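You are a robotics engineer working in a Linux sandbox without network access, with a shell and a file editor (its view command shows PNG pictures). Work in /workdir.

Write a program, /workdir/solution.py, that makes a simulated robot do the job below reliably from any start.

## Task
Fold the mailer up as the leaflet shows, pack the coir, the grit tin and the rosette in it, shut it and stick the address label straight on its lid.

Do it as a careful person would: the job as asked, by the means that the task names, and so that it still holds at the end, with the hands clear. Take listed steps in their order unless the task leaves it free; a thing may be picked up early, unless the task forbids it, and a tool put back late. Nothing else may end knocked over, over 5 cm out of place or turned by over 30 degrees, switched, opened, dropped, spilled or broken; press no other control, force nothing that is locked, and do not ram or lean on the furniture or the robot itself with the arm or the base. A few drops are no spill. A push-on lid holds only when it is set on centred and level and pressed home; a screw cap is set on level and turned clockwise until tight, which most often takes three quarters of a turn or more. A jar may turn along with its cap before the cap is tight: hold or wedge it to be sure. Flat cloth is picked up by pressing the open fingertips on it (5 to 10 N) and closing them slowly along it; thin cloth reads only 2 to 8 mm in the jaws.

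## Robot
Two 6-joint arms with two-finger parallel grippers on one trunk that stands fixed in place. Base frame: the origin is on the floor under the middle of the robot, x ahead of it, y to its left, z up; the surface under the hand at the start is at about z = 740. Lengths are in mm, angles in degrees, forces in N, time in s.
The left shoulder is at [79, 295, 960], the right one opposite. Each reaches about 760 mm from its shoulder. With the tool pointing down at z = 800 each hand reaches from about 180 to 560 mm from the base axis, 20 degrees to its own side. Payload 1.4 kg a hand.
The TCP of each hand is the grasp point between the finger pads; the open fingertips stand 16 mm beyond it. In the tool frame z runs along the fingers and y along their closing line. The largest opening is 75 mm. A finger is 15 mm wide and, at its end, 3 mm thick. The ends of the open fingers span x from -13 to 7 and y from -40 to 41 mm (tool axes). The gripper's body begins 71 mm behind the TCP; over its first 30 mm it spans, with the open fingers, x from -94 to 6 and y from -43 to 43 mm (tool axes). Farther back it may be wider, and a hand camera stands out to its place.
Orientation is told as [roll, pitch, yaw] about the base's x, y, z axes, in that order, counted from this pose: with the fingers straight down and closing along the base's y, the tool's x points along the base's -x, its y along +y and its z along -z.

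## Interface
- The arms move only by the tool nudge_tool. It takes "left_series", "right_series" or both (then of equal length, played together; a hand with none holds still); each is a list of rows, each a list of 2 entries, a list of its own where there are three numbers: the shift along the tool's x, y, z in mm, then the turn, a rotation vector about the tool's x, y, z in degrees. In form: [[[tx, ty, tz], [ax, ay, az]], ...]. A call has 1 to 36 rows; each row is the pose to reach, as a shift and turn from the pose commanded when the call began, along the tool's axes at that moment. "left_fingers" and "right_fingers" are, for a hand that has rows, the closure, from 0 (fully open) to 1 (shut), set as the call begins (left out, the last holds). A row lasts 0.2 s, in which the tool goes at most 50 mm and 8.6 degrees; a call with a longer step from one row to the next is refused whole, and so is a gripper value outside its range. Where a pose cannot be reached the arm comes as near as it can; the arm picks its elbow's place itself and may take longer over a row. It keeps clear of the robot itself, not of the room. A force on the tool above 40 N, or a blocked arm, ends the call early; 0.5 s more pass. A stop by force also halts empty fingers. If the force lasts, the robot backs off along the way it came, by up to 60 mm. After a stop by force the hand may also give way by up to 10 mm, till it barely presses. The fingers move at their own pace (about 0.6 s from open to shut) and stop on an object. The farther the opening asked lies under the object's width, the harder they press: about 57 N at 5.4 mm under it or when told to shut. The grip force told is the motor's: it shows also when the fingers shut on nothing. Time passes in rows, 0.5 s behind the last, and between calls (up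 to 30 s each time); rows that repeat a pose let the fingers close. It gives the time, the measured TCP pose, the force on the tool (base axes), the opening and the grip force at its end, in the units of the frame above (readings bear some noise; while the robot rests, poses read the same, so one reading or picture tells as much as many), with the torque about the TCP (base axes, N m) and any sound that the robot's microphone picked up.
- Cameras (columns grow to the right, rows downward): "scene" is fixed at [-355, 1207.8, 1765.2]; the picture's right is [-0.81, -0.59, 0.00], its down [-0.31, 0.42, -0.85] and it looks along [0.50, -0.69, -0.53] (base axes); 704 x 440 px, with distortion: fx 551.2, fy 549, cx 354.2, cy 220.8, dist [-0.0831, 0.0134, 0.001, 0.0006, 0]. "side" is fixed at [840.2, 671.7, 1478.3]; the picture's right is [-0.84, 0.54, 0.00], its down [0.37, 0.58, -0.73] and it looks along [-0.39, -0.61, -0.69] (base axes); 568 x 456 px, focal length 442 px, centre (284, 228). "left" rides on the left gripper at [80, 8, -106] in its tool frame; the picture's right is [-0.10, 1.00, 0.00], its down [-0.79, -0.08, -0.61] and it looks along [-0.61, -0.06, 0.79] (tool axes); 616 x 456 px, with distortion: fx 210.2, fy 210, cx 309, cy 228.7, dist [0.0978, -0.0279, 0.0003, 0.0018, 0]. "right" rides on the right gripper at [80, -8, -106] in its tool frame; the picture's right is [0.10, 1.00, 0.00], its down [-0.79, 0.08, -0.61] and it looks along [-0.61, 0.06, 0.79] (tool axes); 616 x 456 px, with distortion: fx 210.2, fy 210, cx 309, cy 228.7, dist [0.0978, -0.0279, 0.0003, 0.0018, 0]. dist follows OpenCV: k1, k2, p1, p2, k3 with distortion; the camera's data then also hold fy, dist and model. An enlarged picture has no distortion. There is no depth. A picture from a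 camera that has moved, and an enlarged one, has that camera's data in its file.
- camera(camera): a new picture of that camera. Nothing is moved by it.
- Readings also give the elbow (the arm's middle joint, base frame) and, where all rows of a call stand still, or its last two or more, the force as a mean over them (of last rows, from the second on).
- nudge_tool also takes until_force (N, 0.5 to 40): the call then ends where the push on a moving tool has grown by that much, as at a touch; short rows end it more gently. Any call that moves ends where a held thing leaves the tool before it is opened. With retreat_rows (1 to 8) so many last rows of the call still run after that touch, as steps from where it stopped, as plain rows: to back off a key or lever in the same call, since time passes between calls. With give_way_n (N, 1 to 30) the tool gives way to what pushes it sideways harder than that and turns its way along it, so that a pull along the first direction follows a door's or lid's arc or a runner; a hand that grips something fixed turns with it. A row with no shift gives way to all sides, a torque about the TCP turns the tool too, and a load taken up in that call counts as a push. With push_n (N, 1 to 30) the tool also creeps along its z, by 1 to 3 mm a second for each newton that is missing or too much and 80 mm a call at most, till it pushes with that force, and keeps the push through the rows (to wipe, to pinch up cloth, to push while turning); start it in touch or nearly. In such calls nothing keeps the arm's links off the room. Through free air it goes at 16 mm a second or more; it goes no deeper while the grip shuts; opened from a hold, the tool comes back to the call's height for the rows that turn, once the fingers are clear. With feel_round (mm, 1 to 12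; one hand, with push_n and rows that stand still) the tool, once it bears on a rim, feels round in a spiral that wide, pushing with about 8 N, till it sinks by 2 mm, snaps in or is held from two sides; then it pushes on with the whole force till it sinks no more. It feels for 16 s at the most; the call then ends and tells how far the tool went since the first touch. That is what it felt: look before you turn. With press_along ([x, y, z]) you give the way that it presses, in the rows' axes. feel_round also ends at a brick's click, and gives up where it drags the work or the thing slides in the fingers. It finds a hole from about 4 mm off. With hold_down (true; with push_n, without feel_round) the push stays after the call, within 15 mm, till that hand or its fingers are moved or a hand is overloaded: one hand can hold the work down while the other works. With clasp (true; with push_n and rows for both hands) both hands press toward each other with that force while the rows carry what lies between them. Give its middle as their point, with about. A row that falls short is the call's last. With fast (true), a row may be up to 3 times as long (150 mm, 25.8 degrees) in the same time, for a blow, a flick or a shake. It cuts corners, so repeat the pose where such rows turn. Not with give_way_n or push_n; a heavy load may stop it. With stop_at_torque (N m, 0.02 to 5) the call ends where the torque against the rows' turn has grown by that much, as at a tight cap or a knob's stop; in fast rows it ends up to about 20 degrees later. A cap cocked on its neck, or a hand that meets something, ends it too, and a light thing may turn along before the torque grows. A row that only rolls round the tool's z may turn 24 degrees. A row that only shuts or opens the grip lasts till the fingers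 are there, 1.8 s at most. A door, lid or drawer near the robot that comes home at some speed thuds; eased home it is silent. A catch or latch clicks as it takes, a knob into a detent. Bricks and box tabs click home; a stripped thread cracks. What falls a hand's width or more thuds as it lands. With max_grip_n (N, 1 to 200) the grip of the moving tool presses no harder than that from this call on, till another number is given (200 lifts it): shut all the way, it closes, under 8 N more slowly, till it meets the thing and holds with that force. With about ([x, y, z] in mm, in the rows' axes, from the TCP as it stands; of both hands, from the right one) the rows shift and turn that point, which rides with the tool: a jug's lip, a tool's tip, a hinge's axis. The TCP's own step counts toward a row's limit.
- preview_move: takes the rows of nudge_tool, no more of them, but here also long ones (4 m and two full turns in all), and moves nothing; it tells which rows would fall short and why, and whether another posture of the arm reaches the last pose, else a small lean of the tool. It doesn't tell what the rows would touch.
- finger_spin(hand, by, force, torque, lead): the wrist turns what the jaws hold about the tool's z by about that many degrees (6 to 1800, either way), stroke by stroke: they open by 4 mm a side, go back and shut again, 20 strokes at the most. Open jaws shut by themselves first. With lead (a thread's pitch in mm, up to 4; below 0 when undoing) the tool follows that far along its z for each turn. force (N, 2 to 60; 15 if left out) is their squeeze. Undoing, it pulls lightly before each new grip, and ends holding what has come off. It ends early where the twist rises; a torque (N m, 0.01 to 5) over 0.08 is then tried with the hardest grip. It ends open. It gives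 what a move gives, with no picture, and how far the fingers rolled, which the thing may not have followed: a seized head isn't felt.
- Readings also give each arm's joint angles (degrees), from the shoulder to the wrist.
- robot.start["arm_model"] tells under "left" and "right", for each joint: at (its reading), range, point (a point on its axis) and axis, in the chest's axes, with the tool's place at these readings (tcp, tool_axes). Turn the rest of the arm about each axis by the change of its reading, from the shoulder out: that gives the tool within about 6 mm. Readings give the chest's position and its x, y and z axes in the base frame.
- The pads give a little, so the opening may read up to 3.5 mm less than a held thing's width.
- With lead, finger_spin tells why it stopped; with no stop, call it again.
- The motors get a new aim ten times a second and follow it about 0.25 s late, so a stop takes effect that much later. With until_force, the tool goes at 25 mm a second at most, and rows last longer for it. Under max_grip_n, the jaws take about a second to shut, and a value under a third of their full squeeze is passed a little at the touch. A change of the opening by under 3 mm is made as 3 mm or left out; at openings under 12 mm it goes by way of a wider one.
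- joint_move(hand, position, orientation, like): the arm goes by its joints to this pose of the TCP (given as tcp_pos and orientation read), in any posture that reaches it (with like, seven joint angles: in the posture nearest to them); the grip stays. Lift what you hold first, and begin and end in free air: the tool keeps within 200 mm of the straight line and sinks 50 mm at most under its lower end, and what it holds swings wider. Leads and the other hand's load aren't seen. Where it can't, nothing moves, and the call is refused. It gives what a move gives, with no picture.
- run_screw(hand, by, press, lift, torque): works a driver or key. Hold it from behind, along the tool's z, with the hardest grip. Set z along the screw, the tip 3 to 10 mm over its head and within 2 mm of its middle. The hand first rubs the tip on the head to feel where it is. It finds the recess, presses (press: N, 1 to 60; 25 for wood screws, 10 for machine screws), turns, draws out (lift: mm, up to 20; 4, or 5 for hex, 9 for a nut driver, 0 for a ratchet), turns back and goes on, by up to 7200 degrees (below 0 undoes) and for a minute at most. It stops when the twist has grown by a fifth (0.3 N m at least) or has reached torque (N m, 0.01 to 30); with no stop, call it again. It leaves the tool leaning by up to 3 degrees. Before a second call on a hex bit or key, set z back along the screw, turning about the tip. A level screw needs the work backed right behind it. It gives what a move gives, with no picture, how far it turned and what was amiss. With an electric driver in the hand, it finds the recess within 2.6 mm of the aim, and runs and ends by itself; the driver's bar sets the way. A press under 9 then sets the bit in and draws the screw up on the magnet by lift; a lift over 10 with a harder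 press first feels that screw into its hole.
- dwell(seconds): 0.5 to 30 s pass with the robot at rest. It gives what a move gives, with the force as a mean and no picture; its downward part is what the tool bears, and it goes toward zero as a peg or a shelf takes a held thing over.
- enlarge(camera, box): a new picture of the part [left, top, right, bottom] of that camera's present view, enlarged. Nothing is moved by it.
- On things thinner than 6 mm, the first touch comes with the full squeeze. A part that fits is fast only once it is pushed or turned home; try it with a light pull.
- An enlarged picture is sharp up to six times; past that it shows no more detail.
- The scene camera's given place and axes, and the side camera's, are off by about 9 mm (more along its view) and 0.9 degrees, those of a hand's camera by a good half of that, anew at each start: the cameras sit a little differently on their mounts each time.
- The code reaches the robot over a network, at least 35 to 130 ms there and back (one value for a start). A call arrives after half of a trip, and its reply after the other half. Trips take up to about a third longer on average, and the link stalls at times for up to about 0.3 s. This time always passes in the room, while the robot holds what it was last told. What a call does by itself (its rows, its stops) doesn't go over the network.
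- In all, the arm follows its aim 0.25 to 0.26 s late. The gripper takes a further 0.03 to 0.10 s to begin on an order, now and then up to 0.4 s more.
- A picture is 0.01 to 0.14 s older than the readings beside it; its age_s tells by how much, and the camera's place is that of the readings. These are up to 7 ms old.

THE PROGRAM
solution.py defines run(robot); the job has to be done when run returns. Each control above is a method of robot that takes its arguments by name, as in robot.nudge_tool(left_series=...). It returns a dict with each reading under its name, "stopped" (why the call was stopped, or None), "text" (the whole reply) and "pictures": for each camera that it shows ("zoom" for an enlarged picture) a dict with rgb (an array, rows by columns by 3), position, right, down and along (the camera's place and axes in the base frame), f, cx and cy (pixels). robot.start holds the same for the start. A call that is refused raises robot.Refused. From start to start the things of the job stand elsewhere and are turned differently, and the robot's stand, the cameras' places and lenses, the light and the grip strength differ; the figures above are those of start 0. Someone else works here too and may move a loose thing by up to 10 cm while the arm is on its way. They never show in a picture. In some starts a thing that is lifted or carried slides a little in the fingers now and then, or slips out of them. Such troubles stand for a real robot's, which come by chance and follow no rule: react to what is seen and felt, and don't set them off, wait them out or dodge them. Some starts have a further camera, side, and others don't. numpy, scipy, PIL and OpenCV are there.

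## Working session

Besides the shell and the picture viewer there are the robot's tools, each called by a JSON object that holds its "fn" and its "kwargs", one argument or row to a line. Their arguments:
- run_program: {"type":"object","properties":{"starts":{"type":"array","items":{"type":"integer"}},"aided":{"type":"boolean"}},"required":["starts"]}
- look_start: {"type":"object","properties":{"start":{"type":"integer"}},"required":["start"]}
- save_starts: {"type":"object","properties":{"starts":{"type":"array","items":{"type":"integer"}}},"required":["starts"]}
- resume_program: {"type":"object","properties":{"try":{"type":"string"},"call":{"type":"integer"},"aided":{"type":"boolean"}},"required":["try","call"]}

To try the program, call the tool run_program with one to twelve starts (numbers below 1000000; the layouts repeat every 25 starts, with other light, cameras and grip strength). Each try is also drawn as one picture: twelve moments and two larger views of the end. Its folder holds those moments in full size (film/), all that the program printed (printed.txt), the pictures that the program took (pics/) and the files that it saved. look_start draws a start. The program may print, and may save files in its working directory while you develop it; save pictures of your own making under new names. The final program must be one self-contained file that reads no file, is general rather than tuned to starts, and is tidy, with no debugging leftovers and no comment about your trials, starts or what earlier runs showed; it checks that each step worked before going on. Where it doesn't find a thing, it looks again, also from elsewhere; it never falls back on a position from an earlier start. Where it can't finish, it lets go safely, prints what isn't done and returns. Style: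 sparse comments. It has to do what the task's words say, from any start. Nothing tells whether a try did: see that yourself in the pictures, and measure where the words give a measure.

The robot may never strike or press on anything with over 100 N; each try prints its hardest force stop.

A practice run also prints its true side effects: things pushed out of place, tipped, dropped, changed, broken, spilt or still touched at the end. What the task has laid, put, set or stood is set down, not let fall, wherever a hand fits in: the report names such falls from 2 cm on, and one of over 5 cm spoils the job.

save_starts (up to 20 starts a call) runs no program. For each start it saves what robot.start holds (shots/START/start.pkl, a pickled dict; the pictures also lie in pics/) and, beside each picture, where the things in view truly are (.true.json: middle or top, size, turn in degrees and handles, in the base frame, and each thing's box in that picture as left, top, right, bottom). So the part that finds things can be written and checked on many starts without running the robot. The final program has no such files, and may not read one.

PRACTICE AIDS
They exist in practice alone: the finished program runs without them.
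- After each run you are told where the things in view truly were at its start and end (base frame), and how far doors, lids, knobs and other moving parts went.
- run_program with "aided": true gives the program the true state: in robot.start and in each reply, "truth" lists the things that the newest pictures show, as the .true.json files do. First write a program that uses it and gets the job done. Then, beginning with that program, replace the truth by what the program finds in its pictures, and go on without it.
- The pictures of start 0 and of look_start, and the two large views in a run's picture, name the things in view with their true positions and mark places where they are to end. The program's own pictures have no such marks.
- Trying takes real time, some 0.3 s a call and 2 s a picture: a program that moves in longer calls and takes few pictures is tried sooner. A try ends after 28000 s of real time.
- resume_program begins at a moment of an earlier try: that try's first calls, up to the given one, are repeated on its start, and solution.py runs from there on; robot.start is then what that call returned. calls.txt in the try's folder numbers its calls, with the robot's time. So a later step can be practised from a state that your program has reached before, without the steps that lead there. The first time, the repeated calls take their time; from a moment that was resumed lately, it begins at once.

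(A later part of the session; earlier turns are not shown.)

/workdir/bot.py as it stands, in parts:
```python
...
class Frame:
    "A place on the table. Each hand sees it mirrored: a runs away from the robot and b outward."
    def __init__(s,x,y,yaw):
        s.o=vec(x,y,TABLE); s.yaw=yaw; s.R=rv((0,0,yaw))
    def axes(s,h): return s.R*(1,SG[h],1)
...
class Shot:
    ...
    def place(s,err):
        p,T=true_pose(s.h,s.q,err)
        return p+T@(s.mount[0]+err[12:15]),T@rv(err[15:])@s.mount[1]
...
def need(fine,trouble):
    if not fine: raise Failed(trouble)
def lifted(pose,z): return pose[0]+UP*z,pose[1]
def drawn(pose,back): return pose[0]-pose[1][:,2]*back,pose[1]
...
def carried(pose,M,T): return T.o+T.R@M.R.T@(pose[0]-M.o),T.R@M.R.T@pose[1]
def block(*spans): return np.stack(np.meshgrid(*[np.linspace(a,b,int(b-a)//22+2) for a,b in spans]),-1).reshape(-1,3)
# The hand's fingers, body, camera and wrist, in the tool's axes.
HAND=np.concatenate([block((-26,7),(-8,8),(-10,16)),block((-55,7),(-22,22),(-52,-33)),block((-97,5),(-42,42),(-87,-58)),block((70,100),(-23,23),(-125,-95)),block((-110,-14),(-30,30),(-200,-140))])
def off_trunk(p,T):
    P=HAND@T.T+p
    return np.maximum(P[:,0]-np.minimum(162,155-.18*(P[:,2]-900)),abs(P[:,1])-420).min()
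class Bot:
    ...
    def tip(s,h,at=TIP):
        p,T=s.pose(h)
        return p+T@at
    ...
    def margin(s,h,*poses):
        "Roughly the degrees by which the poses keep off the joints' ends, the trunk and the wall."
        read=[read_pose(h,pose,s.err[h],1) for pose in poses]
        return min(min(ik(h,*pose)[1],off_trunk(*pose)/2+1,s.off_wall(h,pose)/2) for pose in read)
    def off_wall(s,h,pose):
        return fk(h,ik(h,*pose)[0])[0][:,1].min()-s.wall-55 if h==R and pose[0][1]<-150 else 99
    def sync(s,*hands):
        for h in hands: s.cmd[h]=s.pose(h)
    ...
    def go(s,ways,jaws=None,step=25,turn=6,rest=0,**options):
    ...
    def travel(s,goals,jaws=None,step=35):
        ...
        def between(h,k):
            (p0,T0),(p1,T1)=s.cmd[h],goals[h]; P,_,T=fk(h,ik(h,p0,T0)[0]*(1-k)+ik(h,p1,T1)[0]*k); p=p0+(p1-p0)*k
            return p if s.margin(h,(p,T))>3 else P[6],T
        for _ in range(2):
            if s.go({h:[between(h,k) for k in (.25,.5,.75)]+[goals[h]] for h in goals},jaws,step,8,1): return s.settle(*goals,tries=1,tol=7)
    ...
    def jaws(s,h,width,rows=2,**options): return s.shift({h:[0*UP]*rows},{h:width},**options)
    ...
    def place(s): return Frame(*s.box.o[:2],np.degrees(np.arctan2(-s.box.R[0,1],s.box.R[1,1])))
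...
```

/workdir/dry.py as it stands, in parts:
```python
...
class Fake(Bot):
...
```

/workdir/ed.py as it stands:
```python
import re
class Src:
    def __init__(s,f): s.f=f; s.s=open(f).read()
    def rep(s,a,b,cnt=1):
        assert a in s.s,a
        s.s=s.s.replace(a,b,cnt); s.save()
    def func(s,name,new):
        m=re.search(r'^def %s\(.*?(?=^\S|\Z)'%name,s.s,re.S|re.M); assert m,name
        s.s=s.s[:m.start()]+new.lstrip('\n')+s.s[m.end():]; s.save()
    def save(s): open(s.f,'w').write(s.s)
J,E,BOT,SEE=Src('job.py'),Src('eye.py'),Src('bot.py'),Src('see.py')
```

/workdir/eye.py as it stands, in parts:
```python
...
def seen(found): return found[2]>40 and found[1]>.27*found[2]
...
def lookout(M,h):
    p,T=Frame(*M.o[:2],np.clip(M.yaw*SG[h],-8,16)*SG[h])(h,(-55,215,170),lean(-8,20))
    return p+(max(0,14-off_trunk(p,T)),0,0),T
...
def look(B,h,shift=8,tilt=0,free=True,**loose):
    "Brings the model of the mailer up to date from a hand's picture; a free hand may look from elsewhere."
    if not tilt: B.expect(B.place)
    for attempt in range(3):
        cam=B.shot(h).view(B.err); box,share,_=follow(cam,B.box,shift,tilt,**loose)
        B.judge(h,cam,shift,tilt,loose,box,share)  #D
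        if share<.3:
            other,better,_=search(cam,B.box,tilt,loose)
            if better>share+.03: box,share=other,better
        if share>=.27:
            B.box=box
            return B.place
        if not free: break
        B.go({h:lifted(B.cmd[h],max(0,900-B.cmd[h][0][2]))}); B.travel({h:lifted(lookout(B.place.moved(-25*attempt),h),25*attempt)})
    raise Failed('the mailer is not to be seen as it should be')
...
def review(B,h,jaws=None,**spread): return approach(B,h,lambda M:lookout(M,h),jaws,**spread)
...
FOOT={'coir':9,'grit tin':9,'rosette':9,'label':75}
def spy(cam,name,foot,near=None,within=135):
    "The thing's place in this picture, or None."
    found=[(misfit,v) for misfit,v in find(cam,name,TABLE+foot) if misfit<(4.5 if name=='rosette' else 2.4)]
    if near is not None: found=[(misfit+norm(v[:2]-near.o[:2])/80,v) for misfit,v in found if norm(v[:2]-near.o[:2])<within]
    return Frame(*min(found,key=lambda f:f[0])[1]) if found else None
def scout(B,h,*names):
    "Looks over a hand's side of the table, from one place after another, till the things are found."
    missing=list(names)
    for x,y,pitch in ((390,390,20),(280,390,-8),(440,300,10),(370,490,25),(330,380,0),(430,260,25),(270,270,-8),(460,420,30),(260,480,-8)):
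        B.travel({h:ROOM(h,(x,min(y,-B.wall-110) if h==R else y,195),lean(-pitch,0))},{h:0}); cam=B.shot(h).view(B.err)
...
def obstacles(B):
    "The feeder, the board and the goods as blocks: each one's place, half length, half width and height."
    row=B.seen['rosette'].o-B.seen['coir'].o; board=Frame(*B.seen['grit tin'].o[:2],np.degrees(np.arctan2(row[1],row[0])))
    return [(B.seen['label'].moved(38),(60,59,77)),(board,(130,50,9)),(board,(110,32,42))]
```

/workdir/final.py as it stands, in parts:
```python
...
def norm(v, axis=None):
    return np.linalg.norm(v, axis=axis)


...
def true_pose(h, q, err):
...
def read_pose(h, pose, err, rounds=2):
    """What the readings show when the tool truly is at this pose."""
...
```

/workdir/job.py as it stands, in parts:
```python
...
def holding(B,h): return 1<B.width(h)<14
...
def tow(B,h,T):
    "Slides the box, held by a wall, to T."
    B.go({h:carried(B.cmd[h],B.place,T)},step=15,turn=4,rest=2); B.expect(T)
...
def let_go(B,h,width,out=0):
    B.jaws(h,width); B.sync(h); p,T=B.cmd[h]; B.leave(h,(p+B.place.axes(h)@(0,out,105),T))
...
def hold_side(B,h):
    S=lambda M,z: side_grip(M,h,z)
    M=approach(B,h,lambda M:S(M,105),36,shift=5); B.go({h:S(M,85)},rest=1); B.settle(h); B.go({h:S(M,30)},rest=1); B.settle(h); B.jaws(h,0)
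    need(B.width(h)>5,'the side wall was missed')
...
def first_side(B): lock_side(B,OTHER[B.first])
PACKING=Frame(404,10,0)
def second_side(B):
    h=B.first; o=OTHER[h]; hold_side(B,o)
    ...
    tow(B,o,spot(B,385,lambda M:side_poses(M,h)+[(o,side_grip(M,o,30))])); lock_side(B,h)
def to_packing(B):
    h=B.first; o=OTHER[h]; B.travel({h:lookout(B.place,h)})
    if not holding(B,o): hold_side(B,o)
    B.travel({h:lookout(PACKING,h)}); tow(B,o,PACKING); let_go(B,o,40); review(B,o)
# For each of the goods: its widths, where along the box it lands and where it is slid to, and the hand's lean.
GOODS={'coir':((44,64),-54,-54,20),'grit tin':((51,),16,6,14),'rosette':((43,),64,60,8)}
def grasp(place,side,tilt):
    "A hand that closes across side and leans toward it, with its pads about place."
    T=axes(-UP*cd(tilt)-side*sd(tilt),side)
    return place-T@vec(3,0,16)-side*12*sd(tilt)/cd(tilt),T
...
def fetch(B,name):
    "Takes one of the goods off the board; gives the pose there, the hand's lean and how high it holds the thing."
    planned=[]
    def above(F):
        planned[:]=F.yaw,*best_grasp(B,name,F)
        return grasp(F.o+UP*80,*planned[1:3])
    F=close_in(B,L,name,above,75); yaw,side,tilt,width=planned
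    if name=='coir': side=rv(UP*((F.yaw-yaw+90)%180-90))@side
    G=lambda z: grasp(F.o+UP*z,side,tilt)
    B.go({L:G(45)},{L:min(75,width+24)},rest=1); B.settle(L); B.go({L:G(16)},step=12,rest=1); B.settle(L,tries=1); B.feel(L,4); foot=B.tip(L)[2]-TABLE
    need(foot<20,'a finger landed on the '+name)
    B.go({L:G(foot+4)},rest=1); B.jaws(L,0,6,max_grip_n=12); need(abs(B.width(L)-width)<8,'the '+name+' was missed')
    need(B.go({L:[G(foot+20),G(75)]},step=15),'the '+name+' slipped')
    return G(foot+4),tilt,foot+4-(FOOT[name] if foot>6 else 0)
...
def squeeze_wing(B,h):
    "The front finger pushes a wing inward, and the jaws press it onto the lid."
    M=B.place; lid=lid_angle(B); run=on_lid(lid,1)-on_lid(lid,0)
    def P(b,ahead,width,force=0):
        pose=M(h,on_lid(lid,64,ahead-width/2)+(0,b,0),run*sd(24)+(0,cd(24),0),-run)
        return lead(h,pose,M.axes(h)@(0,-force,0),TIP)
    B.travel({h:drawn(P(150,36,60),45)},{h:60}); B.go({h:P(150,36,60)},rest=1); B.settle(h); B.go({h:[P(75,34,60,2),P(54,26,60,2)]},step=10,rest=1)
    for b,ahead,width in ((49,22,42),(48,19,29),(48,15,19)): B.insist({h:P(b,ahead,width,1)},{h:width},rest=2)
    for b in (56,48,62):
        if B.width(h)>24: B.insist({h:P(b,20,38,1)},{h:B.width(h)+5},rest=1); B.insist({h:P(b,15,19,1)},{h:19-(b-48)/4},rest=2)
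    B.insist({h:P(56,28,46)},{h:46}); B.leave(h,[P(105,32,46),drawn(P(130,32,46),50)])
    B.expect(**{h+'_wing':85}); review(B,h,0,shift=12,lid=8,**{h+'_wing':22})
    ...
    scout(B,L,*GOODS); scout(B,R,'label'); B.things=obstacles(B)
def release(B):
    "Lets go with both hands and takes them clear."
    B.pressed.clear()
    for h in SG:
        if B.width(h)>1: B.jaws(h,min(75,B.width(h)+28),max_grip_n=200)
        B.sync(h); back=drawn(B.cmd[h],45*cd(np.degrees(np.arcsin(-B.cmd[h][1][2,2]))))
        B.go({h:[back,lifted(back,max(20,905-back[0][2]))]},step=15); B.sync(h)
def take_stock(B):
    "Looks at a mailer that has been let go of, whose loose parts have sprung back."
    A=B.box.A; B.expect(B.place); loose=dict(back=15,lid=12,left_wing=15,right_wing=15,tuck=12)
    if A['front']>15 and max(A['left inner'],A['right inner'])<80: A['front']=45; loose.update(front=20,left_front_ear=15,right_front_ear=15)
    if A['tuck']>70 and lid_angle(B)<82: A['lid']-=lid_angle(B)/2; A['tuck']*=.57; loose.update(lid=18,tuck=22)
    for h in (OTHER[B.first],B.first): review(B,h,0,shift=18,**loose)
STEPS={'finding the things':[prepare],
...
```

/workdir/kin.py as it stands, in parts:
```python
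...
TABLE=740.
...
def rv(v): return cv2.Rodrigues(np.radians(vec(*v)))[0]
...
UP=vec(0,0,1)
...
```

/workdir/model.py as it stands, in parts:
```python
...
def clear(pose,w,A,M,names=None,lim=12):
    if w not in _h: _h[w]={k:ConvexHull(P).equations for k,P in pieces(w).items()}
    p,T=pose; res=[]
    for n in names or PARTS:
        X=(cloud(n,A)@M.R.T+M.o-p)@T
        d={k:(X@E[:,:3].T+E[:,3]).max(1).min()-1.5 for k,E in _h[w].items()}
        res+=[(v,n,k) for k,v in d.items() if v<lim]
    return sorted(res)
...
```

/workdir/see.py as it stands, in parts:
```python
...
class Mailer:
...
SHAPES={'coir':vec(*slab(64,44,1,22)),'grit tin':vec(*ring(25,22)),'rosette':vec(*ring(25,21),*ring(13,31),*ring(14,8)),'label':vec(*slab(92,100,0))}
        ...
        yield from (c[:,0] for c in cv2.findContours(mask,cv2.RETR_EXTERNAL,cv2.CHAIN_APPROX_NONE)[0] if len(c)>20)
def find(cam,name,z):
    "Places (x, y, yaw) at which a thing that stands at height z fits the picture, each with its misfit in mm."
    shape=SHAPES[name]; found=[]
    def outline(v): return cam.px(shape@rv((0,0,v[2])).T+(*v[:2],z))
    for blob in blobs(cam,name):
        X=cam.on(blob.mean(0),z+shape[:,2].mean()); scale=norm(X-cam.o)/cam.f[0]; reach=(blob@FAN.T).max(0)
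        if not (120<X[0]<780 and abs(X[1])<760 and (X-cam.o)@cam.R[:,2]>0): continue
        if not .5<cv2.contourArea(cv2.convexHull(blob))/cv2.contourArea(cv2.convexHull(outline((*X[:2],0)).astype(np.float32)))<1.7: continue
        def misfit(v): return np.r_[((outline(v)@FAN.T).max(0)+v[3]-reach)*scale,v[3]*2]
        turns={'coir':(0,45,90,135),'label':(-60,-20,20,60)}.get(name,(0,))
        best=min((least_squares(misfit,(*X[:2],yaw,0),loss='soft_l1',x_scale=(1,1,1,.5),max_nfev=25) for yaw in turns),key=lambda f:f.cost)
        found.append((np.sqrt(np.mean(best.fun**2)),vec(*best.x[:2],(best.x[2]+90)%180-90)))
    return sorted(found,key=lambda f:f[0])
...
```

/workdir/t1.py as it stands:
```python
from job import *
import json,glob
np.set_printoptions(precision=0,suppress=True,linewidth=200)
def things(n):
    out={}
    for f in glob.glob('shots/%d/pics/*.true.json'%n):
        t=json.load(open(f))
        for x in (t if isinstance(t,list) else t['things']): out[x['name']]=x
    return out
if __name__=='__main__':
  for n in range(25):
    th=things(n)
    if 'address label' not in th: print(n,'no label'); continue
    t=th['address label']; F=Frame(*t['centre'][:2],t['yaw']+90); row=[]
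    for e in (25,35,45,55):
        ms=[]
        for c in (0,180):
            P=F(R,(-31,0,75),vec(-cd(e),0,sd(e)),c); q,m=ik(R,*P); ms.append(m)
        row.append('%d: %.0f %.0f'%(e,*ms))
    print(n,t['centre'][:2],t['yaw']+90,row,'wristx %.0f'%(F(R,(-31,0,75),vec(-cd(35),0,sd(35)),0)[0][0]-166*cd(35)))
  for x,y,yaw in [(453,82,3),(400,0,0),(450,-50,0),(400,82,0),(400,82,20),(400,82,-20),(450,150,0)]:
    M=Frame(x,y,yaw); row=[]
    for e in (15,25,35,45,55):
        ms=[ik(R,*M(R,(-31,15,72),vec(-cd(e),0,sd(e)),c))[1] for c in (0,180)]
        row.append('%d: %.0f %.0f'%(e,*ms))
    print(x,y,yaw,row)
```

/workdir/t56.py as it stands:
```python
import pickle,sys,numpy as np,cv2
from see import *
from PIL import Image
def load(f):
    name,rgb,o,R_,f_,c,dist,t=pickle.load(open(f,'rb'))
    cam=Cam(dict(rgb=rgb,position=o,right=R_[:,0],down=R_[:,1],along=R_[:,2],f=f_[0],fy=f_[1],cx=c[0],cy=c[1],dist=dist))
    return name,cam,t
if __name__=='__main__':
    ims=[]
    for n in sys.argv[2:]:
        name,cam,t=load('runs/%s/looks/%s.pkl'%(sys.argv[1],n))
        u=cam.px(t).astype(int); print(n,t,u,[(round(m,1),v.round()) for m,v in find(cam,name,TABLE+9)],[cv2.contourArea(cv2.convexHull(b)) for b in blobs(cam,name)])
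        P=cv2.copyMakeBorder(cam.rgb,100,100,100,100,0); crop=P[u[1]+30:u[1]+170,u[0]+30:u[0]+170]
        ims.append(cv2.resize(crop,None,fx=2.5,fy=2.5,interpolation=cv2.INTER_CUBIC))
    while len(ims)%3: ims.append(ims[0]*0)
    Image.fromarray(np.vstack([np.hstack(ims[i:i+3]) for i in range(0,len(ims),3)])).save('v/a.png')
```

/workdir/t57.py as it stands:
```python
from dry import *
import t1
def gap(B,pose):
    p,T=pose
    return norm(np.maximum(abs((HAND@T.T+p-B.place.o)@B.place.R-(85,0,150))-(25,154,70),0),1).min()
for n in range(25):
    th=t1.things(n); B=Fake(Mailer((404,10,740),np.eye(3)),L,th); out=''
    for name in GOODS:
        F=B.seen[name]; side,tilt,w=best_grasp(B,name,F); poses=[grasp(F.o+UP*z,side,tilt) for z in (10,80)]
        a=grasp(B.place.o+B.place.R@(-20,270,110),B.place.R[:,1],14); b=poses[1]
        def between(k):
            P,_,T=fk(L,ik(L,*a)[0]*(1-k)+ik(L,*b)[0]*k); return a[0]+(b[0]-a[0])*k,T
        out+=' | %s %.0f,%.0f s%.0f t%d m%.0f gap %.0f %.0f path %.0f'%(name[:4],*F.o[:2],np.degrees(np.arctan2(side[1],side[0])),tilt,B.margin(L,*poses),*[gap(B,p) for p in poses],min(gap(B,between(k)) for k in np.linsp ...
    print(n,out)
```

```bash
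cd /workdir && grep -B6 -A22 -m1 FAILED runs/181_start84/log.txt | cut -c1-220; echo; grep -B4 -A18 -m1 FAILED runs/181_start85/log.txt | cut -c1-220;  echo; grep -B4 -A22 -m1 FAILED runs/181_start81/log.txt | cut -c1-220; echo; grep -B4 -A16 -m1 FAILED runs/181_start36/log.txt | cut -c1-220
```

```text
127 raise_back:119 go L 47 138 121 F -1 10 12 w2.2 back=82 lid=28 Lwin=5
128 raise_back:119 unho R -30 43 25 F 3 -6 -3 w0
129 raise_back:120 go R -23 208 131 F 0 0 -3 w0
130 raise_back:121 go L -1 138 92 F -2 11 12 w2.9 R 59 217 133 F -6 3 -1 w0 Lwin=-5
== crease_back /130 t=196
131 crease_back:125 LOOK R q0.21 err 1 1 r-0.2 t0 back=111/82? lid=46/29? Lwin=7/-5
FAILED crease_back the mailer is not to be seen as it should be
  ALL back 82 | lid 29 | left wing -5 | M [379.5  77.9] 2
134 release:595 jaws L -15 135 72 F 1 3 1 w30.8 lid=49 Lwin=26 x=374
135 release:597 go L -16 137 72 F 2 -1 -4 w30.8 Lwin=23 !! left h..(row 1: joint 6 at its end (1 is at the shoulder); short by 12.0 mm and 0.0 degrees)
136 release:597 go L 0 138 85 F 3 0 -2 w30.8 Lwin=17 x=366 yaw=7 !! left h..(row 2: joint 6 at its end (1 is at the shoulder); short by 14.0 mm and 0.0 degrees)
137 release:597 go R 56 218 152 F 1 0 -2 w0
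138 approach:74 trav R -44 214 173 F 3 0 0 w0 back=94
139 take_stock:603 LOOK R q0.35 err 2 -1 r0.1 t0 back=120/94 lid=5/48 tuck=8/0 Lwin=-10/17 Rwin=-17/1
140 approach:74 trav L 127 109 168 F -4 0 -4 w1.9 back=37 lid=4 Lwin=46 Lout=-9 Rinn=3 x=259 y=118 yaw=37 tilt=11
141 approach:74 trav L 127 108 170 F 5 -3 0 w1.9 x=256
142 take_stock:603 LOOK L q0.09 err 49 -127 r-41.1 t10 back=129/37 lid=-11/3 tuck=18/0 Lwin=-16/46 Lout=1/-10 Rwin=-17/1?
143 look:63 go L 125 109 170 F 1 -1 -2 w1.9 x=253 y=120
144 look:63 trav L 125 109 170 F 1 -1 -2 w1.9
145 take_stock:603 LOOK L q0.10 err 47 -121 r-38.7 t10 back=126/37 lid=-8/3 tuck=19/0 Lwin=-12/47 Lout=1/-10 Rwin=-17/1?
146 look:63 go L 127 106 169 F 1 -1 -1 w1.9
147 look:63 trav L 115 108 196 F -1 -2 -6 w2.1 back=40 lid=-8 Lout=-17 x=249 y=122 tilt=15
148 take_stock:603 LOOK L q0.08 err 55 -113 r-38.7 t15 back=129/40 lid=3/-8 tuck=4/0 Lwin=-9/47 Lout=0/-17 Rwin=-23/1?
149 look:63 go L 114 108 197 F 1 -2 -2 w1.9
150 look:63 trav L 101 113 221 F 0 1 -6 w1.9 lid=-18 Lwin=53 Rinn=1 x=246 y=125 yaw=33 tilt=23
FAILED stock the mailer is not to be seen as it should be

205 raise_back:120 go R -26 196 129 F 0 0 -4 w0
206 raise_back:121 go L -35 146 85 F 1 2 7 w2.1 R 58 188 132 F -7 1 -2 w0 lid=13 Lwin=-6 x=401 y=-29
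== crease_back /206 t=332
207 crease_back:125 LOOK R q0.26 err 2 0 r-0.3 t0 back=136/88? lid=13/13 Lwin=-3/-6
FAILED crease_back the mailer is not to be seen as it should be
  ALL back 88 | lid 13 | left wing -6 | M [401.2 -28.7] 1
210 release:595 jaws L -31 154 76 F -1 0 4 w30 Lwin=10
211 release:597 go L -39 191 154 F -1 -1 -4 w30 Lwin=4 y=-26
212 release:597 go R 53 193 152 F 2 -1 -3 w0
213 approach:74 trav R -50 193 171 F 7 0 1 w0
214 take_stock:603 LOOK R q0.31 err 2 -2 r-0.4 t0 back=118/88? lid=7/13? tuck=-3/0? Lwin=20/4 Rwin=-19/0
215 approach:74 trav R -55 219 172 F 6 0 1 w0
216 take_stock:603 LOOK R q0.44 err 1 -2 r-0.4 t0 back=78/88? lid=8/13? tuck=-0/0? Lwin=3/4 Rwin=-2/0
217 approach:74 trav L -54 210 168 F -6 1 -2 w0
218 take_stock:603 LOOK L q0.43 err 1 1 r-0.4 t0 back=78/88? lid=9/13? tuck=1/0? Lwin=6/4 Rwin=0/0
== take_wing /218 t=376
219 grip_wing:90 jaws L -55 211 168 F -1 0 0 w43.9
220 grip_wing:90 go L -55 226 208 F 0 -2 -2 w43.9
221 approach:74 trav L -56 215 169 F 0 1 3 w43.9
222 grip_wing:90 LOOK L q0.42 err 0 0 r-0.6 t0 back=78/88? lid=9/13? Lwin=7/4
223 grip_wing:92 trav L 68 176 139 F -6 -2 1 w43.9 lid=10
224 grip_wing:92 trav L 76 176 145 F -7 -3 0 w43.9
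225 grip_wing:92 go L 76 131 127 F -1 2 4 w43.9 back=78

453 lower_lid:492 insi L -15 14 93 F 0 1 6 w32.7 lid=63 x=404
454 lower_lid:492 insi L -17 14 81 F -4 4 4 w32.7 lid=72
455 lower_lid:494 LOOK R q0.37 err 1 1 r-0.2 t0 lid=71/72 tuck=145/146
456 lower_lid:494 LOOK L q0.42 err 1 4 r-0.0 t0 lid=71/72 tuck=145/146
FAILED shut_box sabotage
  ALL front 91 | back 91 | lid 72 | tuck 146 | left front ear 90 | left back ear 90 | left wing 89 | left outer 90 | left top 86 | left inner 93 | right front ear 90 | right back ear 90 | right wing 89 | right outer 90 |
459 release:595 jaws L -19 13 84 F 0 0 1 w60.7 lid=60 tuck=119 x=409
460 release:597 go L -20 14 146 F 1 -1 -6 w61.1 lid=27 tuck=115 Rwin=85 x=383 y=7 tilt=10
461 release:595 jaws R -39 209 167 F 1 -1 1 w58.1
462 release:597 go R -40 212 201 F 1 -1 -2 w58.1
463 approach:74 trav L 101 20 172 F 0 -4 -1 w60.1 lid=13 tuck=109 x=367 y=131 yaw=94 tilt=36
464 take_stock:603 LOOK L q0.19 err -70 0 r-90.1 t40 back=56/90 lid=39/13 tuck=164/109 Lwin=58/89 Rwin=80/85 Rtop=87/81
465 look:63 go L 94 21 172 F 0 -1 -2 w60.1 lid=-0 y=137 tilt=22
466 look:63 trav L 94 21 172 F 0 -1 -2 w60.1
467 take_stock:603 LOOK L q0.17 err -123 -22 r-91.0 t25 back=69/90 lid=63/-1 tuck=202/109 Lwin=86/89 Rwin=93/85 Rtop=87/81
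468 look:63 go L 92 21 172 F 0 0 -2 w60.1 lid=-4 tilt=19
469 look:63 trav L 90 22 196 F 1 -6 0 w60.1 x=343 y=139
470 take_stock:603 LOOK L q0.21 err -140 -14 r-92.9 t20 back=83/90 lid=74/-5 tuck=178/109 Lwin=96/89 Rwin=84/85 Rtop=87/81
471 approach:74 trav L 91 23 173 F 2 9 -4 w60.1 x=440 y=41 yaw=88
472 take_stock:603 LOOK L q0.20 err -132 -66 r-90.2 t20 back=78/90 lid=103/-6 tuck=197/109 Lwin=68/89 Rwin=102/85
473 look:63 go L 91 23 173 F 1 2 -2 w60.1
474 look:63 trav L 91 23 173 F 1 2 -2 w60.1
475 take_stock:603 LOOK L q0.18 err -133 -53 r-90.9 t20 back=72/90 lid=105/-6 tuck=180/109 Lwin=65/89 Rwin=92/85
476 approach:74 trav L 91 19 170 F -2 -5 -1 w60.1 lid=-7 x=366 y=-23 yaw=91 tilt=16
477 take_stock:603 LOOK L q0.20 err -133 -34 r-92.0 t19 back=107/90 lid=80/-7 tuck=139/110 Lwin=74/89 Rwin=95/85 Rtop=87/81
478 look:63 go L 90 20 170 F 0 -2 -2 w60.1
479 look:63 trav L 90 20 170 F -1 -2 -2 w60.1

134 raise_back:120 go R -33 205 131 F -1 0 -4 w0
135 raise_back:121 go L -34 142 84 F -5 13 9 w2.1 R 61 208 132 F -7 3 -1 w0 Lbe=-3 Lwin=-5 Rbe=-3 x=397 y=37 yaw=1
== crease_back /135 t=212
136 crease_back:125 LOOK R q0.25 err 3 -3 r-0.9 t0 back=137/99? lid=11/10 Lwin=-2/-5
FAILED crease_back the mailer is not to be seen as it should be
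  ALL back 99 | lid 10 | left back ear -3 | left wing -5 | right back ear -3 | M [397.1  36.5] 1
139 release:595 jaws L -34 145 78 F -1 1 -2 w30.1 lid=4 Lwin=12 Rbe=-1
140 release:597 go L -30 163 84 F 0 -2 -5 w30 Lwin=7 y=43 yaw=4 !! left h..(row 2: joint 6 at its end (1 is at the shoulder); short by 6.0 mm and 0.0 degrees)
141 release:597 go L -33 163 96 F 0 -2 -1 w30 !! left h..(row 2: joint 6 at its end (1 is at the shoulder); short by 14.0 mm and 1.0 degrees)
142 release:597 go R 52 217 153 F 2 0 -3 w0
143 approach:74 trav R -48 210 173 F 6 0 1 w0
144 take_stock:603 LOOK R q0.43 err 2 -2 r-0.8 t0 back=124/99? lid=3/4? tuck=-3/0? Lwin=-5/7 Rwin=2/1
145 approach:74 trav L -49 209 169 F -3 -2 -1 w0
146 take_stock:603 LOOK L q0.51 err 0 0 r-0.5 t0 back=79/99? lid=0/4? tuck=2/0? Lwin=5/7 Rwin=0/1
== take_wing /146 t=252
147 grip_wing:90 jaws L -49 209 169 F 3 0 0 w43.8
148 grip_wing:90 go L -52 225 208 F 0 -1 -2 w43.8
149 approach:74 trav L -56 214 171 F 0 1 2 w43.8
150 grip_wing:90 LOOK L q0.51 err -2 -2 r-1.0 t0 back=78/99? lid=1/4? Lwin=7/7
151 grip_wing:92 trav L 81 173 141 F -8 -3 1 w43.8 lid=1
152 grip_wing:92 go L 80 128 121 F 5 3 -1 w43.8 back=79
```

```bash
cd /workdir && cp see.py keep/see_181.py && cp eye.py keep/eye_181.py && cp bot.py keep/bot_181.py && cat > e1.py <<'E'
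from ed import *
SEE.rep('''FAN=vec''','''TIPPED=(SHAPES['rosette']-18*UP)@rv((0,60,0)).T+17*UP
FAN=vec''')
SEE.rep('''def find(cam,name,z):
    "Places (x, y, yaw) at which a thing that stands at height z fits the picture, each with its misfit in mm."
    shape=SHAPES[name]; found=[]''','''def find(cam,name,z,tipped=False):
    "Places (x, y, yaw) at which a thing on the level z fits the picture, each with its misfit in mm."
    shape=TIPPED if tipped else SHAPES[name]; found=[]''')
SEE.rep('''turns={'coir':(0,45,90,135),'label':(-60,-20,20,60)}.get(name,(0,))''','''turns=range(0,360,45) if tipped else {'coir':(0,45,90,135),'label':(-60,-20,20,60)}.get(name,(0,))''')
E
python3 e1.py; cat > t59.py <<'E'
from t56 import *
import glob
for f in sorted(glob.glob('runs/181_start79/looks/*r.pkl'))[:16]:
    name,cam,t=load(f)
    print(f[-8:],t.round(),*[[(round(float(m),1),v.round().tolist()) for m,v in find(cam,name,TABLE+9,k)] for k in (0,1)])
print('upright ones')
for f in sorted(glob.glob('runs/181_start[28]*/looks/*r.pkl')):
    name,cam,t=load(f)
    print(f[-20:],t.round(),*[[(round(float(m),1),v.round().tolist()) for m,v in find(cam,name,TABLE+9,k)] for k in (0,1)])
E
python3 t59.py
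```

```text
027r.pkl [411. 449. 766.] [(3.1, [412.0, 451.0, -9.0])] [(3.0, [413.0, 450.0, -17.0])]
304r.pkl [411. 449. 766.] [(2.3, [414.0, 452.0, 2.0])] [(2.3, [414.0, 452.0, -74.0])]
317r.pkl [426. 441. 765.] [] []
319r.pkl [426. 441. 765.] [] [(2.1, [430.0, 437.0, -31.0])]
321r.pkl [426. 441. 765.] [] [(1.8, [427.0, 441.0, -34.0])]
323r.pkl [426. 441. 765.] [(5.1, [430.0, 437.0, 4.0])] [(3.3, [429.0, 440.0, -83.0])]
325r.pkl [426. 441. 765.] [] [(3.1, [430.0, 442.0, -40.0])]
327r.pkl [426. 441. 765.] [] [(1.5, [429.0, 442.0, -36.0])]
329r.pkl [426. 441. 765.] [(9.2, [430.0, 439.0, 6.0])] [(3.4, [430.0, 440.0, 9.0])]
331r.pkl [426. 441. 765.] [(4.9, [426.0, 439.0, 15.0])] [(2.1, [426.0, 442.0, 77.0])]
333r.pkl [426. 441. 765.] [] [(4.5, [433.0, 442.0, -16.0])]
335r.pkl [426. 441. 765.] [] []
338r.pkl [426. 441. 765.] [] [(1.9, [429.0, 445.0, -53.0])]
341r.pkl [426. 441. 765.] [] [(1.7, [430.0, 441.0, -73.0])]
343r.pkl [426. 441. 765.] [] [(1.7, [427.0, 441.0, -33.0])]
345r.pkl [426. 441. 765.] [(5.3, [430.0, 438.0, 21.0])] [(3.2, [429.0, 440.0, -82.0])]
upright ones
art28/looks/027r.pkl [371. 410. 766.] [(3.0, [369.0, 411.0, 4.0])] [(2.5, [370.0, 410.0, -17.0])]
art28/looks/474r.pkl [371. 410. 766.] [(2.0, [370.0, 410.0, 0.0])] [(1.8, [371.0, 410.0, -44.0])]
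art28/looks/497r.pkl [401.  69. 760.] [(2.6, [395.0, 66.0, -10.0])] [(2.6, [396.0, 67.0, 33.0])]
art80/looks/027r.pkl [311. 404. 766.] [] []
art80/looks/029r.pkl [311. 404. 766.] [(2.2, [306.0, 409.0, 18.0])] [(1.9, [308.0, 410.0, 27.0])]
art80/looks/343r.pkl [309. 444. 766.] [(3.0, [307.0, 449.0, 4.0])] [(2.9, [306.0, 450.0, -81.0])]
art80/looks/345r.pkl [309. 444. 766.] [(2.7, [306.0, 451.0, -9.0])] [(2.5, [306.0, 450.0, -69.0])]
art80/looks/366r.pkl [403.  75. 760.] [(3.1, [399.0, 75.0, -12.0])] [(2.8, [399.0, 74.0, -5.0])]
art81/looks/027r.pkl [442. 254. 766.] [(3.1, [443.0, 258.0, 8.0])] [(2.5, [445.0, 256.0, -26.0])]
art81/looks/324r.pkl [442. 256. 766.] [(2.1, [444.0, 254.0, -1.0])] [(1.9, [444.0, 254.0, -14.0])]
art81/looks/345r.pkl [400.  79. 760.] [(3.1, [395.0, 73.0, -7.0])] [(2.0, [396.0, 73.0, -13.0])]
art84/looks/027r.pkl [388. 495. 766.] [(4.6, [383.0, 497.0, -22.0])] [(2.8, [384.0, 497.0, 6.0])]
art84/looks/029r.pkl [388. 495. 766.] [(2.8, [381.0, 497.0, 2.0])] [(1.9, [383.0, 497.0, 4.0])]
art85/looks/027r.pkl [333. 379. 766.] [] []
art85/looks/029r.pkl [333. 379. 766.] [(2.2, [330.0, 383.0, -12.0])] [(2.0, [332.0, 382.0, -31.0])]
```

```bash
cd /workdir && cat > e2.py <<'E'
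from ed import *
E.func('spy','''
def spy(cam,name,foot,near=None,within=135):
    "The thing's place in this picture, or None. A rosette that has slipped may lie on its side."
    for tipped in (False,True) if near and name=='rosette' else (False,):
        found=[(misfit,v) for misfit,v in find(cam,name,TABLE+foot,tipped) if misfit<(4.5 if name=='rosette' else 2.4)]
        if near: found=[(misfit+norm(v[:2]-near.o[:2])/80,v) for misfit,v in found if norm(v[:2]-near.o[:2])<within]
        if found: return Frame(*min(found,key=lambda f:f[0])[1],tipped)
    return None
''')
E.rep("if share>=.27:","if share>=(.27 if free else .17):")
BOT.rep('''    def __init__(s,x,y,yaw):
        s.o=vec(x,y,TABLE); s.yaw=yaw; s.R=rv((0,0,yaw))''','''    def __init__(s,x,y,yaw,tipped=False):
        s.o=vec(x,y,TABLE); s.yaw=yaw; s.R=rv((0,0,yaw)); s.tipped=tipped''')
BOT.rep('''    def off_wall(s,h,pose):''','''    def eased(s,h,pose):
        "A pose close to this one that keeps off the joints' ends and the trunk."
        p,T=pose
        for _ in range(3):
            p=p+(max(0,8-off_trunk(p,T)),0,0); q=ik(h,*read_pose(h,(p,T),s.err[h]))[0]
            T=true_pose(h,np.clip(q,LIMITS[:,0]+6,LIMITS[:,1]-6),s.err[h])[1]
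        return p,T
    def off_wall(s,h,pose):''')
J.func('grasps','''
def aside_pose(M):
    "From here, the left hand's ways to the goods and to the box are both clear of the lid."
    return grasp(M.o+M.R@(-20,270,110),M.R[:,1],14)
def grasps(B,name,F):
    "The headings, leans and widths with which a thing may be taken, the best first."
    widths,_,_,least=GOODS[name]; turns=[(turn,widths[0],0) for turn in range(0,360,15)]; M=B.place; start=aside_pose(M)[0]
    if name=='coir': turns=[(F.yaw+90*k+off,widths[k%2],abs(off)) for k in range(4) for off in (0,-12,12) if not (off and k%2)]
    if F.tipped: turns=[(F.yaw+across+off,widths[0],abs(off)) for across in (90,270) for off in range(-30,31,15)]
    def worth(option):
        side,tilt,width,askew=option; poses=[grasp(F.o+UP*z,side,tilt) for z in (10,80)]; reach=B.margin(L,*poses); p,T=poses[1]
        hand=np.concatenate([HAND@T.T+at for at in (poses[0][0],p,p+(start-p)/4,p+(start-p)/2)])
        lid=norm(np.maximum(abs((hand-M.o)@M.R-(85,0,150))-(25,154,70),0),1).min()
        return min(reach,8)+reach/50+side[1]/4-(tilt-least)/3-(width-widths[0])/2+min(lid,40)/4-askew/4
    options=[(rv(UP*turn)[:,0],least+more,width,askew) for turn,width,askew in turns for more in range(0,25,6)]
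    return [option[:3] for option in sorted(options,key=worth,reverse=True)]
''')
J.func('aside','''
def aside(B): B.travel({L:aside_pose(B.place)},step=25)
''')
J.rep("""    if name=='coir': side=rv(UP*((F.yaw-yaw+90)%180-90))@side
""","""    if name=='coir' or F.tipped: side=rv(UP*np.clip((F.yaw-yaw+90)%180-90,-30,30))@side
""")
J.rep("need(abs(B.width(L)-width)<8,'the '+name+' was missed')","need(abs(B.width(L)-width)<(12 if F.tipped else 8),'the '+name+' was missed')")
J.rep("PACKING=Frame(404,10,0)\n","")
J.func('to_packing','''
def to_packing(B):
    "Sets the box down where the left hand can fetch the goods past its lid."
    h=B.first; o=OTHER[h]; B.travel({h:lookout(B.place,h)})
    y=np.clip(min([B.seen[name].o[1] for name in GOODS if B.seen[name].o[0]>420],default=400)-320,-35,10); T=Frame(402+y/4,y,0)
    if not holding(B,o): hold_side(B,o)
    B.travel({h:lookout(T,h)}); tow(B,o,T); let_go(B,o,40); review(B,o)
''')
J.rep("for b in (56,48,62):","for b in (62,54,66):")
J.func('release','''
def release(B):
    "Lets go with both hands and takes them clear."
    B.pressed.clear()
    for h in SG:
        if B.width(h)>1: B.jaws(h,min(75,B.width(h)+30),max_grip_n=200)
        B.sync(h); back=drawn(B.cmd[h],55 if B.tip(h)[2]<900 else 10)
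        B.go({h:[B.eased(h,pose) for pose in (back,lifted(back,max(15,905-back[0][2])))]},step=15); B.sync(h)
''')
J.rep("for h in (OTHER[B.first],B.first): review(B,h,0,shift=18,**loose)","for h in (OTHER[B.first],B.first): review(B,h,shift=18,**loose)")
E
python3 e2.py; grep -n PACKING *.py; python3 - <<'E'
s=open('t57.py').read().replace("B=Fake(Mailer((404,10,740),np.eye(3)),L,th); out=''","B=Fake(Mailer((404,10,740),np.eye(3)),L,th); y=np.clip(min([B.seen[name].o[1] for name in GOODS if B.seen[name].o[0]>420],default=400)-320,-35,10); B.box.o[:2]=402+y/4,y; out='y%d feeder %d'%(y,min(norm(np.maximum(abs((B.place.o+(a,-160,70)-F.o)@F.R)-s,0)) for a in (-64,0,100) for F,s in obstacles(B)[:1]))")
open('t57.py','w').write(s)
E
python3 t57.py
```

```text
e2.py:47:J.rep("PACKING=Frame(404,10,0)\n","")
final.py:1711:PACKING = Frame(404, 10, 0)
final.py:1732:    B.travel({h: lookout(PACKING, h)})
final.py:1733:    tow(B, o, PACKING)
job_bak.py:225:PACKING=Frame(375,10,0)
job_bak.py:229:    B.travel({h:lookout(B.place,h)}); B.travel({h:lookout(PACKING,h)}); tow(B,o,PACKING); let_go(B,o,40); review(B,o)
0 y-27 feeder 17 | coir 541,293 s160 t20 m38 gap 126 126 path 46 | grit 570,373 s150 t14 m8 gap 203 203 path 51 | rose 600,451 s180 t26 m12 gap 287 287 path 51
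1 y-22 feeder 119 | coir 345,336 s-102 t20 m42 gap 135 135 path 51 | grit 428,317 s135 t14 m49 gap 97 97 path 51 | rose 509,298 s120 t8 m30 gap 68 68 path 45
2 y-29 feeder 102 | coir 327,424 s-142 t20 m23 gap 277 277 path 51 | grit 380,358 s135 t14 m50 gap 152 152 path 51 | rose 431,291 s120 t8 m42 gap 68 68 path 49
3 y10 feeder 93 | coir 546,377 s81 t20 m5 gap 142 142 path 49 | grit 462,390 s150 t14 m45 gap 149 149 path 51 | rose 380,404 s120 t8 m43 gap 159 160 path 51
4 y10 feeder 26 | coir 260,475 s-102 t20 m25 gap 273 273 path 51 | grit 343,457 s135 t14 m45 gap 225 225 path 51 | rose 424,438 s120 t8 m37 gap 178 178 path 51
5 y10 feeder 232 | coir 320,235 s-179 t20 m13 gap 77 77 path 47 | grit 318,320 s105 t14 m37 gap 122 122 path 51 | rose 318,403 s120 t8 m41 gap 188 190 path 51
6 y-35 feeder 124 | coir 531,401 s151 t20 m34 gap 222 222 path 51 | grit 490,326 s150 t14 m44 gap 135 135 path 51 | rose 449,254 s150 t8 m42 gap 54 54 path 36
7 y10 feeder 94 | coir 435,462 s-81 t20 m39 gap 164 164 path 51 | grit 351,448 s135 t14 m47 gap 214 214 path 51 | rose 268,436 s120 t8 m30 gap 242 244 path 51
8 y10 feeder 152 | coir 586,349 s170 t20 m16 gap 153 153 path 47 | grit 502,363 s150 t14 m41 gap 127 127 path 50 | rose 420,379 s120 t8 m41 gap 121 121 path 51
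9 y10 feeder 27 | coir 228,423 s115 t20 m8 gap 269 269 path 51 | grit 305,459 s135 t14 m41 gap 245 245 path 51 | rose 381,493 s135 t8 m40 gap 240 240 path 51
10 y4 feeder 139 | coir 519,324 s75 t20 m7 gap 89 89 path 45 | grit 437,347 s150 t14 m50 gap 112 112 path 51 | rose 357,370 s120 t8 m46 gap 145 146 path 51
11 y10 feeder 70 | coir 444,429 s-90 t20 m41 gap 130 130 path 51 | grit 359,429 s135 t14 m47 gap 193 193 path 51 | rose 275,430 s120 t8 m32 gap 233 235 path 51
12 y10 feeder 59 | coir 550,373 s87 t20 m8 gap 138 138 path 49 | grit 465,378 s150 t14 m45 gap 137 137 path 51 | rose 382,385 s120 t8 m44 gap 141 142 path 51
13 y10 feeder 77 | coir 368,440 s103 t20 m13 gap 218 218 path 51 | grit 451,459 s150 t14 m42 gap 218 218 path 51 | rose 533,477 s90 t8 m10 gap 221 223 path 51
14 y10 feeder 92 | coir 369,458 s-83 t20 m47 gap 172 172 path 51 | grit 453,468 s165 t14 m44 gap 242 242 path 51 | rose 536,477 s90 t8 m9 gap 221 223 path 51
15 y10 feeder 110 | coir 482,425 s97 t20 m16 gap 184 184 path 51 | grit 398,415 s150 t14 m50 gap 174 174 path 51 | rose 315,407 s120 t8 m40 gap 193 195 path 51
16 y10 feeder 152 | coir 275,333 s115 t20 m19 gap 171 171 path 51 | grit 351,370 s120 t14 m46 gap 153 153 path 51 | rose 427,404 s120 t8 m39 gap 144 144 path 51
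17 y10 feeder 149 | coir 224,290 s103 t20 m6 gap 194 194 path 51 | grit 307,309 s105 t14 m34 gap 123 123 path 51 | rose 388,325 s120 t8 m45 gap 86 88 path 51
18 y10 feeder 90 | coir 231,365 s97 t20 m9 gap 227 227 path 51 | grit 315,376 s120 t14 m36 gap 176 176 path 51 | rose 398,384 s120 t8 m43 gap 134 134 path 51
19 y-2 feeder 186 | coir 369,307 s98 t20 m32 gap 97 97 path 51 | grit 453,318 s150 t14 m49 gap 89 89 path 49 | rose 536,328 s90 t8 m21 gap 84 86 path 45
20 y-35 feeder 76 | coir 516,445 s168 t20 m38 gap 280 280 path 51 | grit 498,362 s150 t14 m41 gap 172 172 path 51 | rose 479,280 s120 t8 m36 gap 62 62 path 46
21 y10 feeder 188 | coir 463,429 s139 t20 m45 gap 185 185 path 51 | grit 407,365 s135 t14 m49 gap 117 117 path 51 | rose 351,303 s105 t8 m47 gap 80 80 path 51
22 y10 feeder 120 | coir 506,367 s91 t20 m18 gap 129 129 path 50 | grit 421,365 s135 t14 m47 gap 114 114 path 51 | rose 337,365 s120 t8 m45 gap 146 148 path 51
23 y10 feeder 114 | coir 313,474 s-122 t20 m31 gap 274 274 path 51 | grit 385,429 s150 t14 m50 gap 190 190 path 51 | rose 455,385 s120 t8 m36 gap 122 122 path 51
24 y-35 feeder 162 | coir 708,210 s167 t44 m4 gap 117 114 path 16 | grit 625,229 s165 t26 m9 gap 107 107 path 21 | rose 544,249 s150 t8 m12 gap 91 91 path 27
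```

```bash
cd /workdir && cat > e3.py <<'E'
from ed import *
BOT.rep('''def block(*spans)''','''def midway(h,start,goal,k):
    "The pose part of the way along a straight line, with the wrist turned as its joints would, and the joints' own place."
    P,_,T=fk(h,ik(h,*start)[0]*(1-k)+ik(h,*goal)[0]*k)
    return (start[0]+(goal[0]-start[0])*k,T),(P[6],T)
def block(*spans)''')
BOT.rep('''            (p0,T0),(p1,T1)=s.cmd[h],goals[h]; P,_,T=fk(h,ik(h,p0,T0)[0]*(1-k)+ik(h,p1,T1)[0]*k); p=p0+(p1-p0)*k
            return p if s.margin(h,(p,T))>3 else P[6],T
''','''            straight,by_joints=midway(h,s.cmd[h],goals[h],k)
            return straight if s.margin(h,straight)>3 else by_joints
''')
J.rep("; M=B.place; start=aside_pose(M)[0]","; M=B.place")
J.rep('''reach=B.margin(L,*poses); p,T=poses[1]
        hand=np.concatenate([HAND@T.T+at for at in (poses[0][0],p,p+(start-p)/4,p+(start-p)/2)])
''','''reach=B.margin(L,*poses)
        hand=np.concatenate([HAND@T.T+p for p,T in poses+[midway(L,aside_pose(M),poses[1],k)[0] for k in (.4,.7)]])
''')
BOT.rep('''"The pose part of the way along a straight line, with the wrist turned as its joints would, and the joints' own place."''','''"Poses part of the way to goal: on the straight line, and where turning the joints evenly leads."''')
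E
python3 e3.py; time python3 t57.py | cut -c1-200
```

```text
0 y-27 feeder 17 | coir 541,293 s160 t20 m38 gap 126 126 path 46 | grit 570,373 s150 t14 m8 gap 203 203 path 51 | rose 600,451 s180 t26 m12 gap 287 287 path 51
1 y-22 feeder 119 | coir 345,336 s-102 t20 m42 gap 135 135 path 51 | grit 428,317 s135 t14 m49 gap 97 97 path 51 | rose 509,298 s120 t8 m30 gap 68 68 path 45
2 y-29 feeder 102 | coir 327,424 s-142 t20 m23 gap 277 277 path 51 | grit 380,358 s135 t14 m50 gap 152 152 path 51 | rose 431,291 s120 t8 m42 gap 68 68 path 49
3 y10 feeder 93 | coir 546,377 s-99 t20 m20 gap 80 80 path 49 | grit 462,390 s150 t14 m45 gap 149 149 path 51 | rose 380,404 s120 t8 m43 gap 159 160 path 51
4 y10 feeder 26 | coir 260,475 s-102 t20 m25 gap 273 273 path 51 | grit 343,457 s135 t14 m45 gap 225 225 path 51 | rose 424,438 s120 t8 m37 gap 178 178 path 51
5 y10 feeder 232 | coir 320,235 s-179 t20 m13 gap 77 77 path 47 | grit 318,320 s105 t14 m37 gap 122 122 path 51 | rose 318,403 s120 t8 m41 gap 188 190 path 51
6 y-35 feeder 124 | coir 531,401 s151 t20 m34 gap 222 222 path 51 | grit 490,326 s150 t14 m44 gap 135 135 path 51 | rose 449,254 s105 t8 m38 gap 40 42 path 41
7 y10 feeder 94 | coir 435,462 s-81 t20 m39 gap 164 164 path 51 | grit 351,448 s135 t14 m47 gap 214 214 path 51 | rose 268,436 s120 t8 m30 gap 242 244 path 51
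8 y10 feeder 152 | coir 586,349 s-112 t26 m11 gap 55 55 path 42 | grit 502,363 s150 t14 m41 gap 127 127 path 50 | rose 420,379 s120 t8 m41 gap 121 121 path 51
9 y10 feeder 27 | coir 228,423 s115 t20 m8 gap 269 269 path 51 | grit 305,459 s135 t14 m41 gap 245 245 path 51 | rose 381,493 s135 t8 m40 gap 240 240 path 51
10 y4 feeder 139 | coir 519,324 s75 t20 m7 gap 89 89 path 45 | grit 437,347 s150 t14 m50 gap 112 112 path 51 | rose 357,370 s120 t8 m46 gap 145 146 path 51
11 y10 feeder 70 | coir 444,429 s-90 t20 m41 gap 130 130 path 51 | grit 359,429 s135 t14 m47 gap 193 193 path 51 | rose 275,430 s120 t8 m32 gap 233 235 path 51
12 y10 feeder 59 | coir 550,373 s87 t20 m8 gap 138 138 path 49 | grit 465,378 s150 t14 m45 gap 137 137 path 51 | rose 382,385 s120 t8 m44 gap 141 142 path 51
13 y10 feeder 77 | coir 368,440 s103 t20 m13 gap 218 218 path 51 | grit 451,459 s150 t14 m42 gap 218 218 path 51 | rose 533,477 s90 t8 m10 gap 221 223 path 51
14 y10 feeder 92 | coir 369,458 s-83 t20 m47 gap 172 172 path 51 | grit 453,468 s165 t14 m44 gap 242 242 path 51 | rose 536,477 s90 t8 m9 gap 221 223 path 51
15 y10 feeder 110 | coir 482,425 s97 t20 m16 gap 184 184 path 51 | grit 398,415 s150 t14 m50 gap 174 174 path 51 | rose 315,407 s120 t8 m40 gap 193 195 path 51
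16 y10 feeder 152 | coir 275,333 s115 t20 m19 gap 171 171 path 51 | grit 351,370 s120 t14 m46 gap 153 153 path 51 | rose 427,404 s120 t8 m39 gap 144 144 path 51
17 y10 feeder 149 | coir 224,290 s103 t20 m6 gap 194 194 path 51 | grit 307,309 s105 t14 m34 gap 123 123 path 51 | rose 388,325 s120 t8 m45 gap 86 88 path 51
18 y10 feeder 90 | coir 231,365 s97 t20 m9 gap 227 227 path 51 | grit 315,376 s120 t14 m36 gap 176 176 path 51 | rose 398,384 s120 t8 m43 gap 134 134 path 51
19 y-2 feeder 186 | coir 369,307 s98 t20 m32 gap 97 97 path 51 | grit 453,318 s150 t14 m49 gap 89 89 path 49 | rose 536,328 s90 t8 m21 gap 84 86 path 45
20 y-35 feeder 76 | coir 516,445 s168 t20 m38 gap 280 280 path 51 | grit 498,362 s150 t14 m41 gap 172 172 path 51 | rose 479,280 s120 t8 m36 gap 62 62 path 46
21 y10 feeder 188 | coir 463,429 s139 t20 m45 gap 185 185 path 51 | grit 407,365 s135 t14 m49 gap 117 117 path 51 | rose 351,303 s105 t8 m47 gap 80 80 path 51
22 y10 feeder 120 | coir 506,367 s91 t20 m18 gap 129 129 path 50 | grit 421,365 s135 t14 m47 gap 114 114 path 51 | rose 337,365 s120 t8 m45 gap 146 148 path 51
23 y10 feeder 114 | coir 313,474 s-122 t20 m31 gap 274 274 path 51 | grit 385,429 s150 t14 m50 gap 190 190 path 51 | rose 455,385 s120 t8 m36 gap 122 122 path 51
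24 y-35 feeder 162 | coir 708,210 s167 t44 m4 gap 117 114 path 16 | grit 625,229 s120 t38 m11 gap 118 118 path 38 | rose 544,249 s90 t8 m16 gap 40 40 path 35
real	0m10.730s
user	0m10.877s
sys	0m0.053s
```

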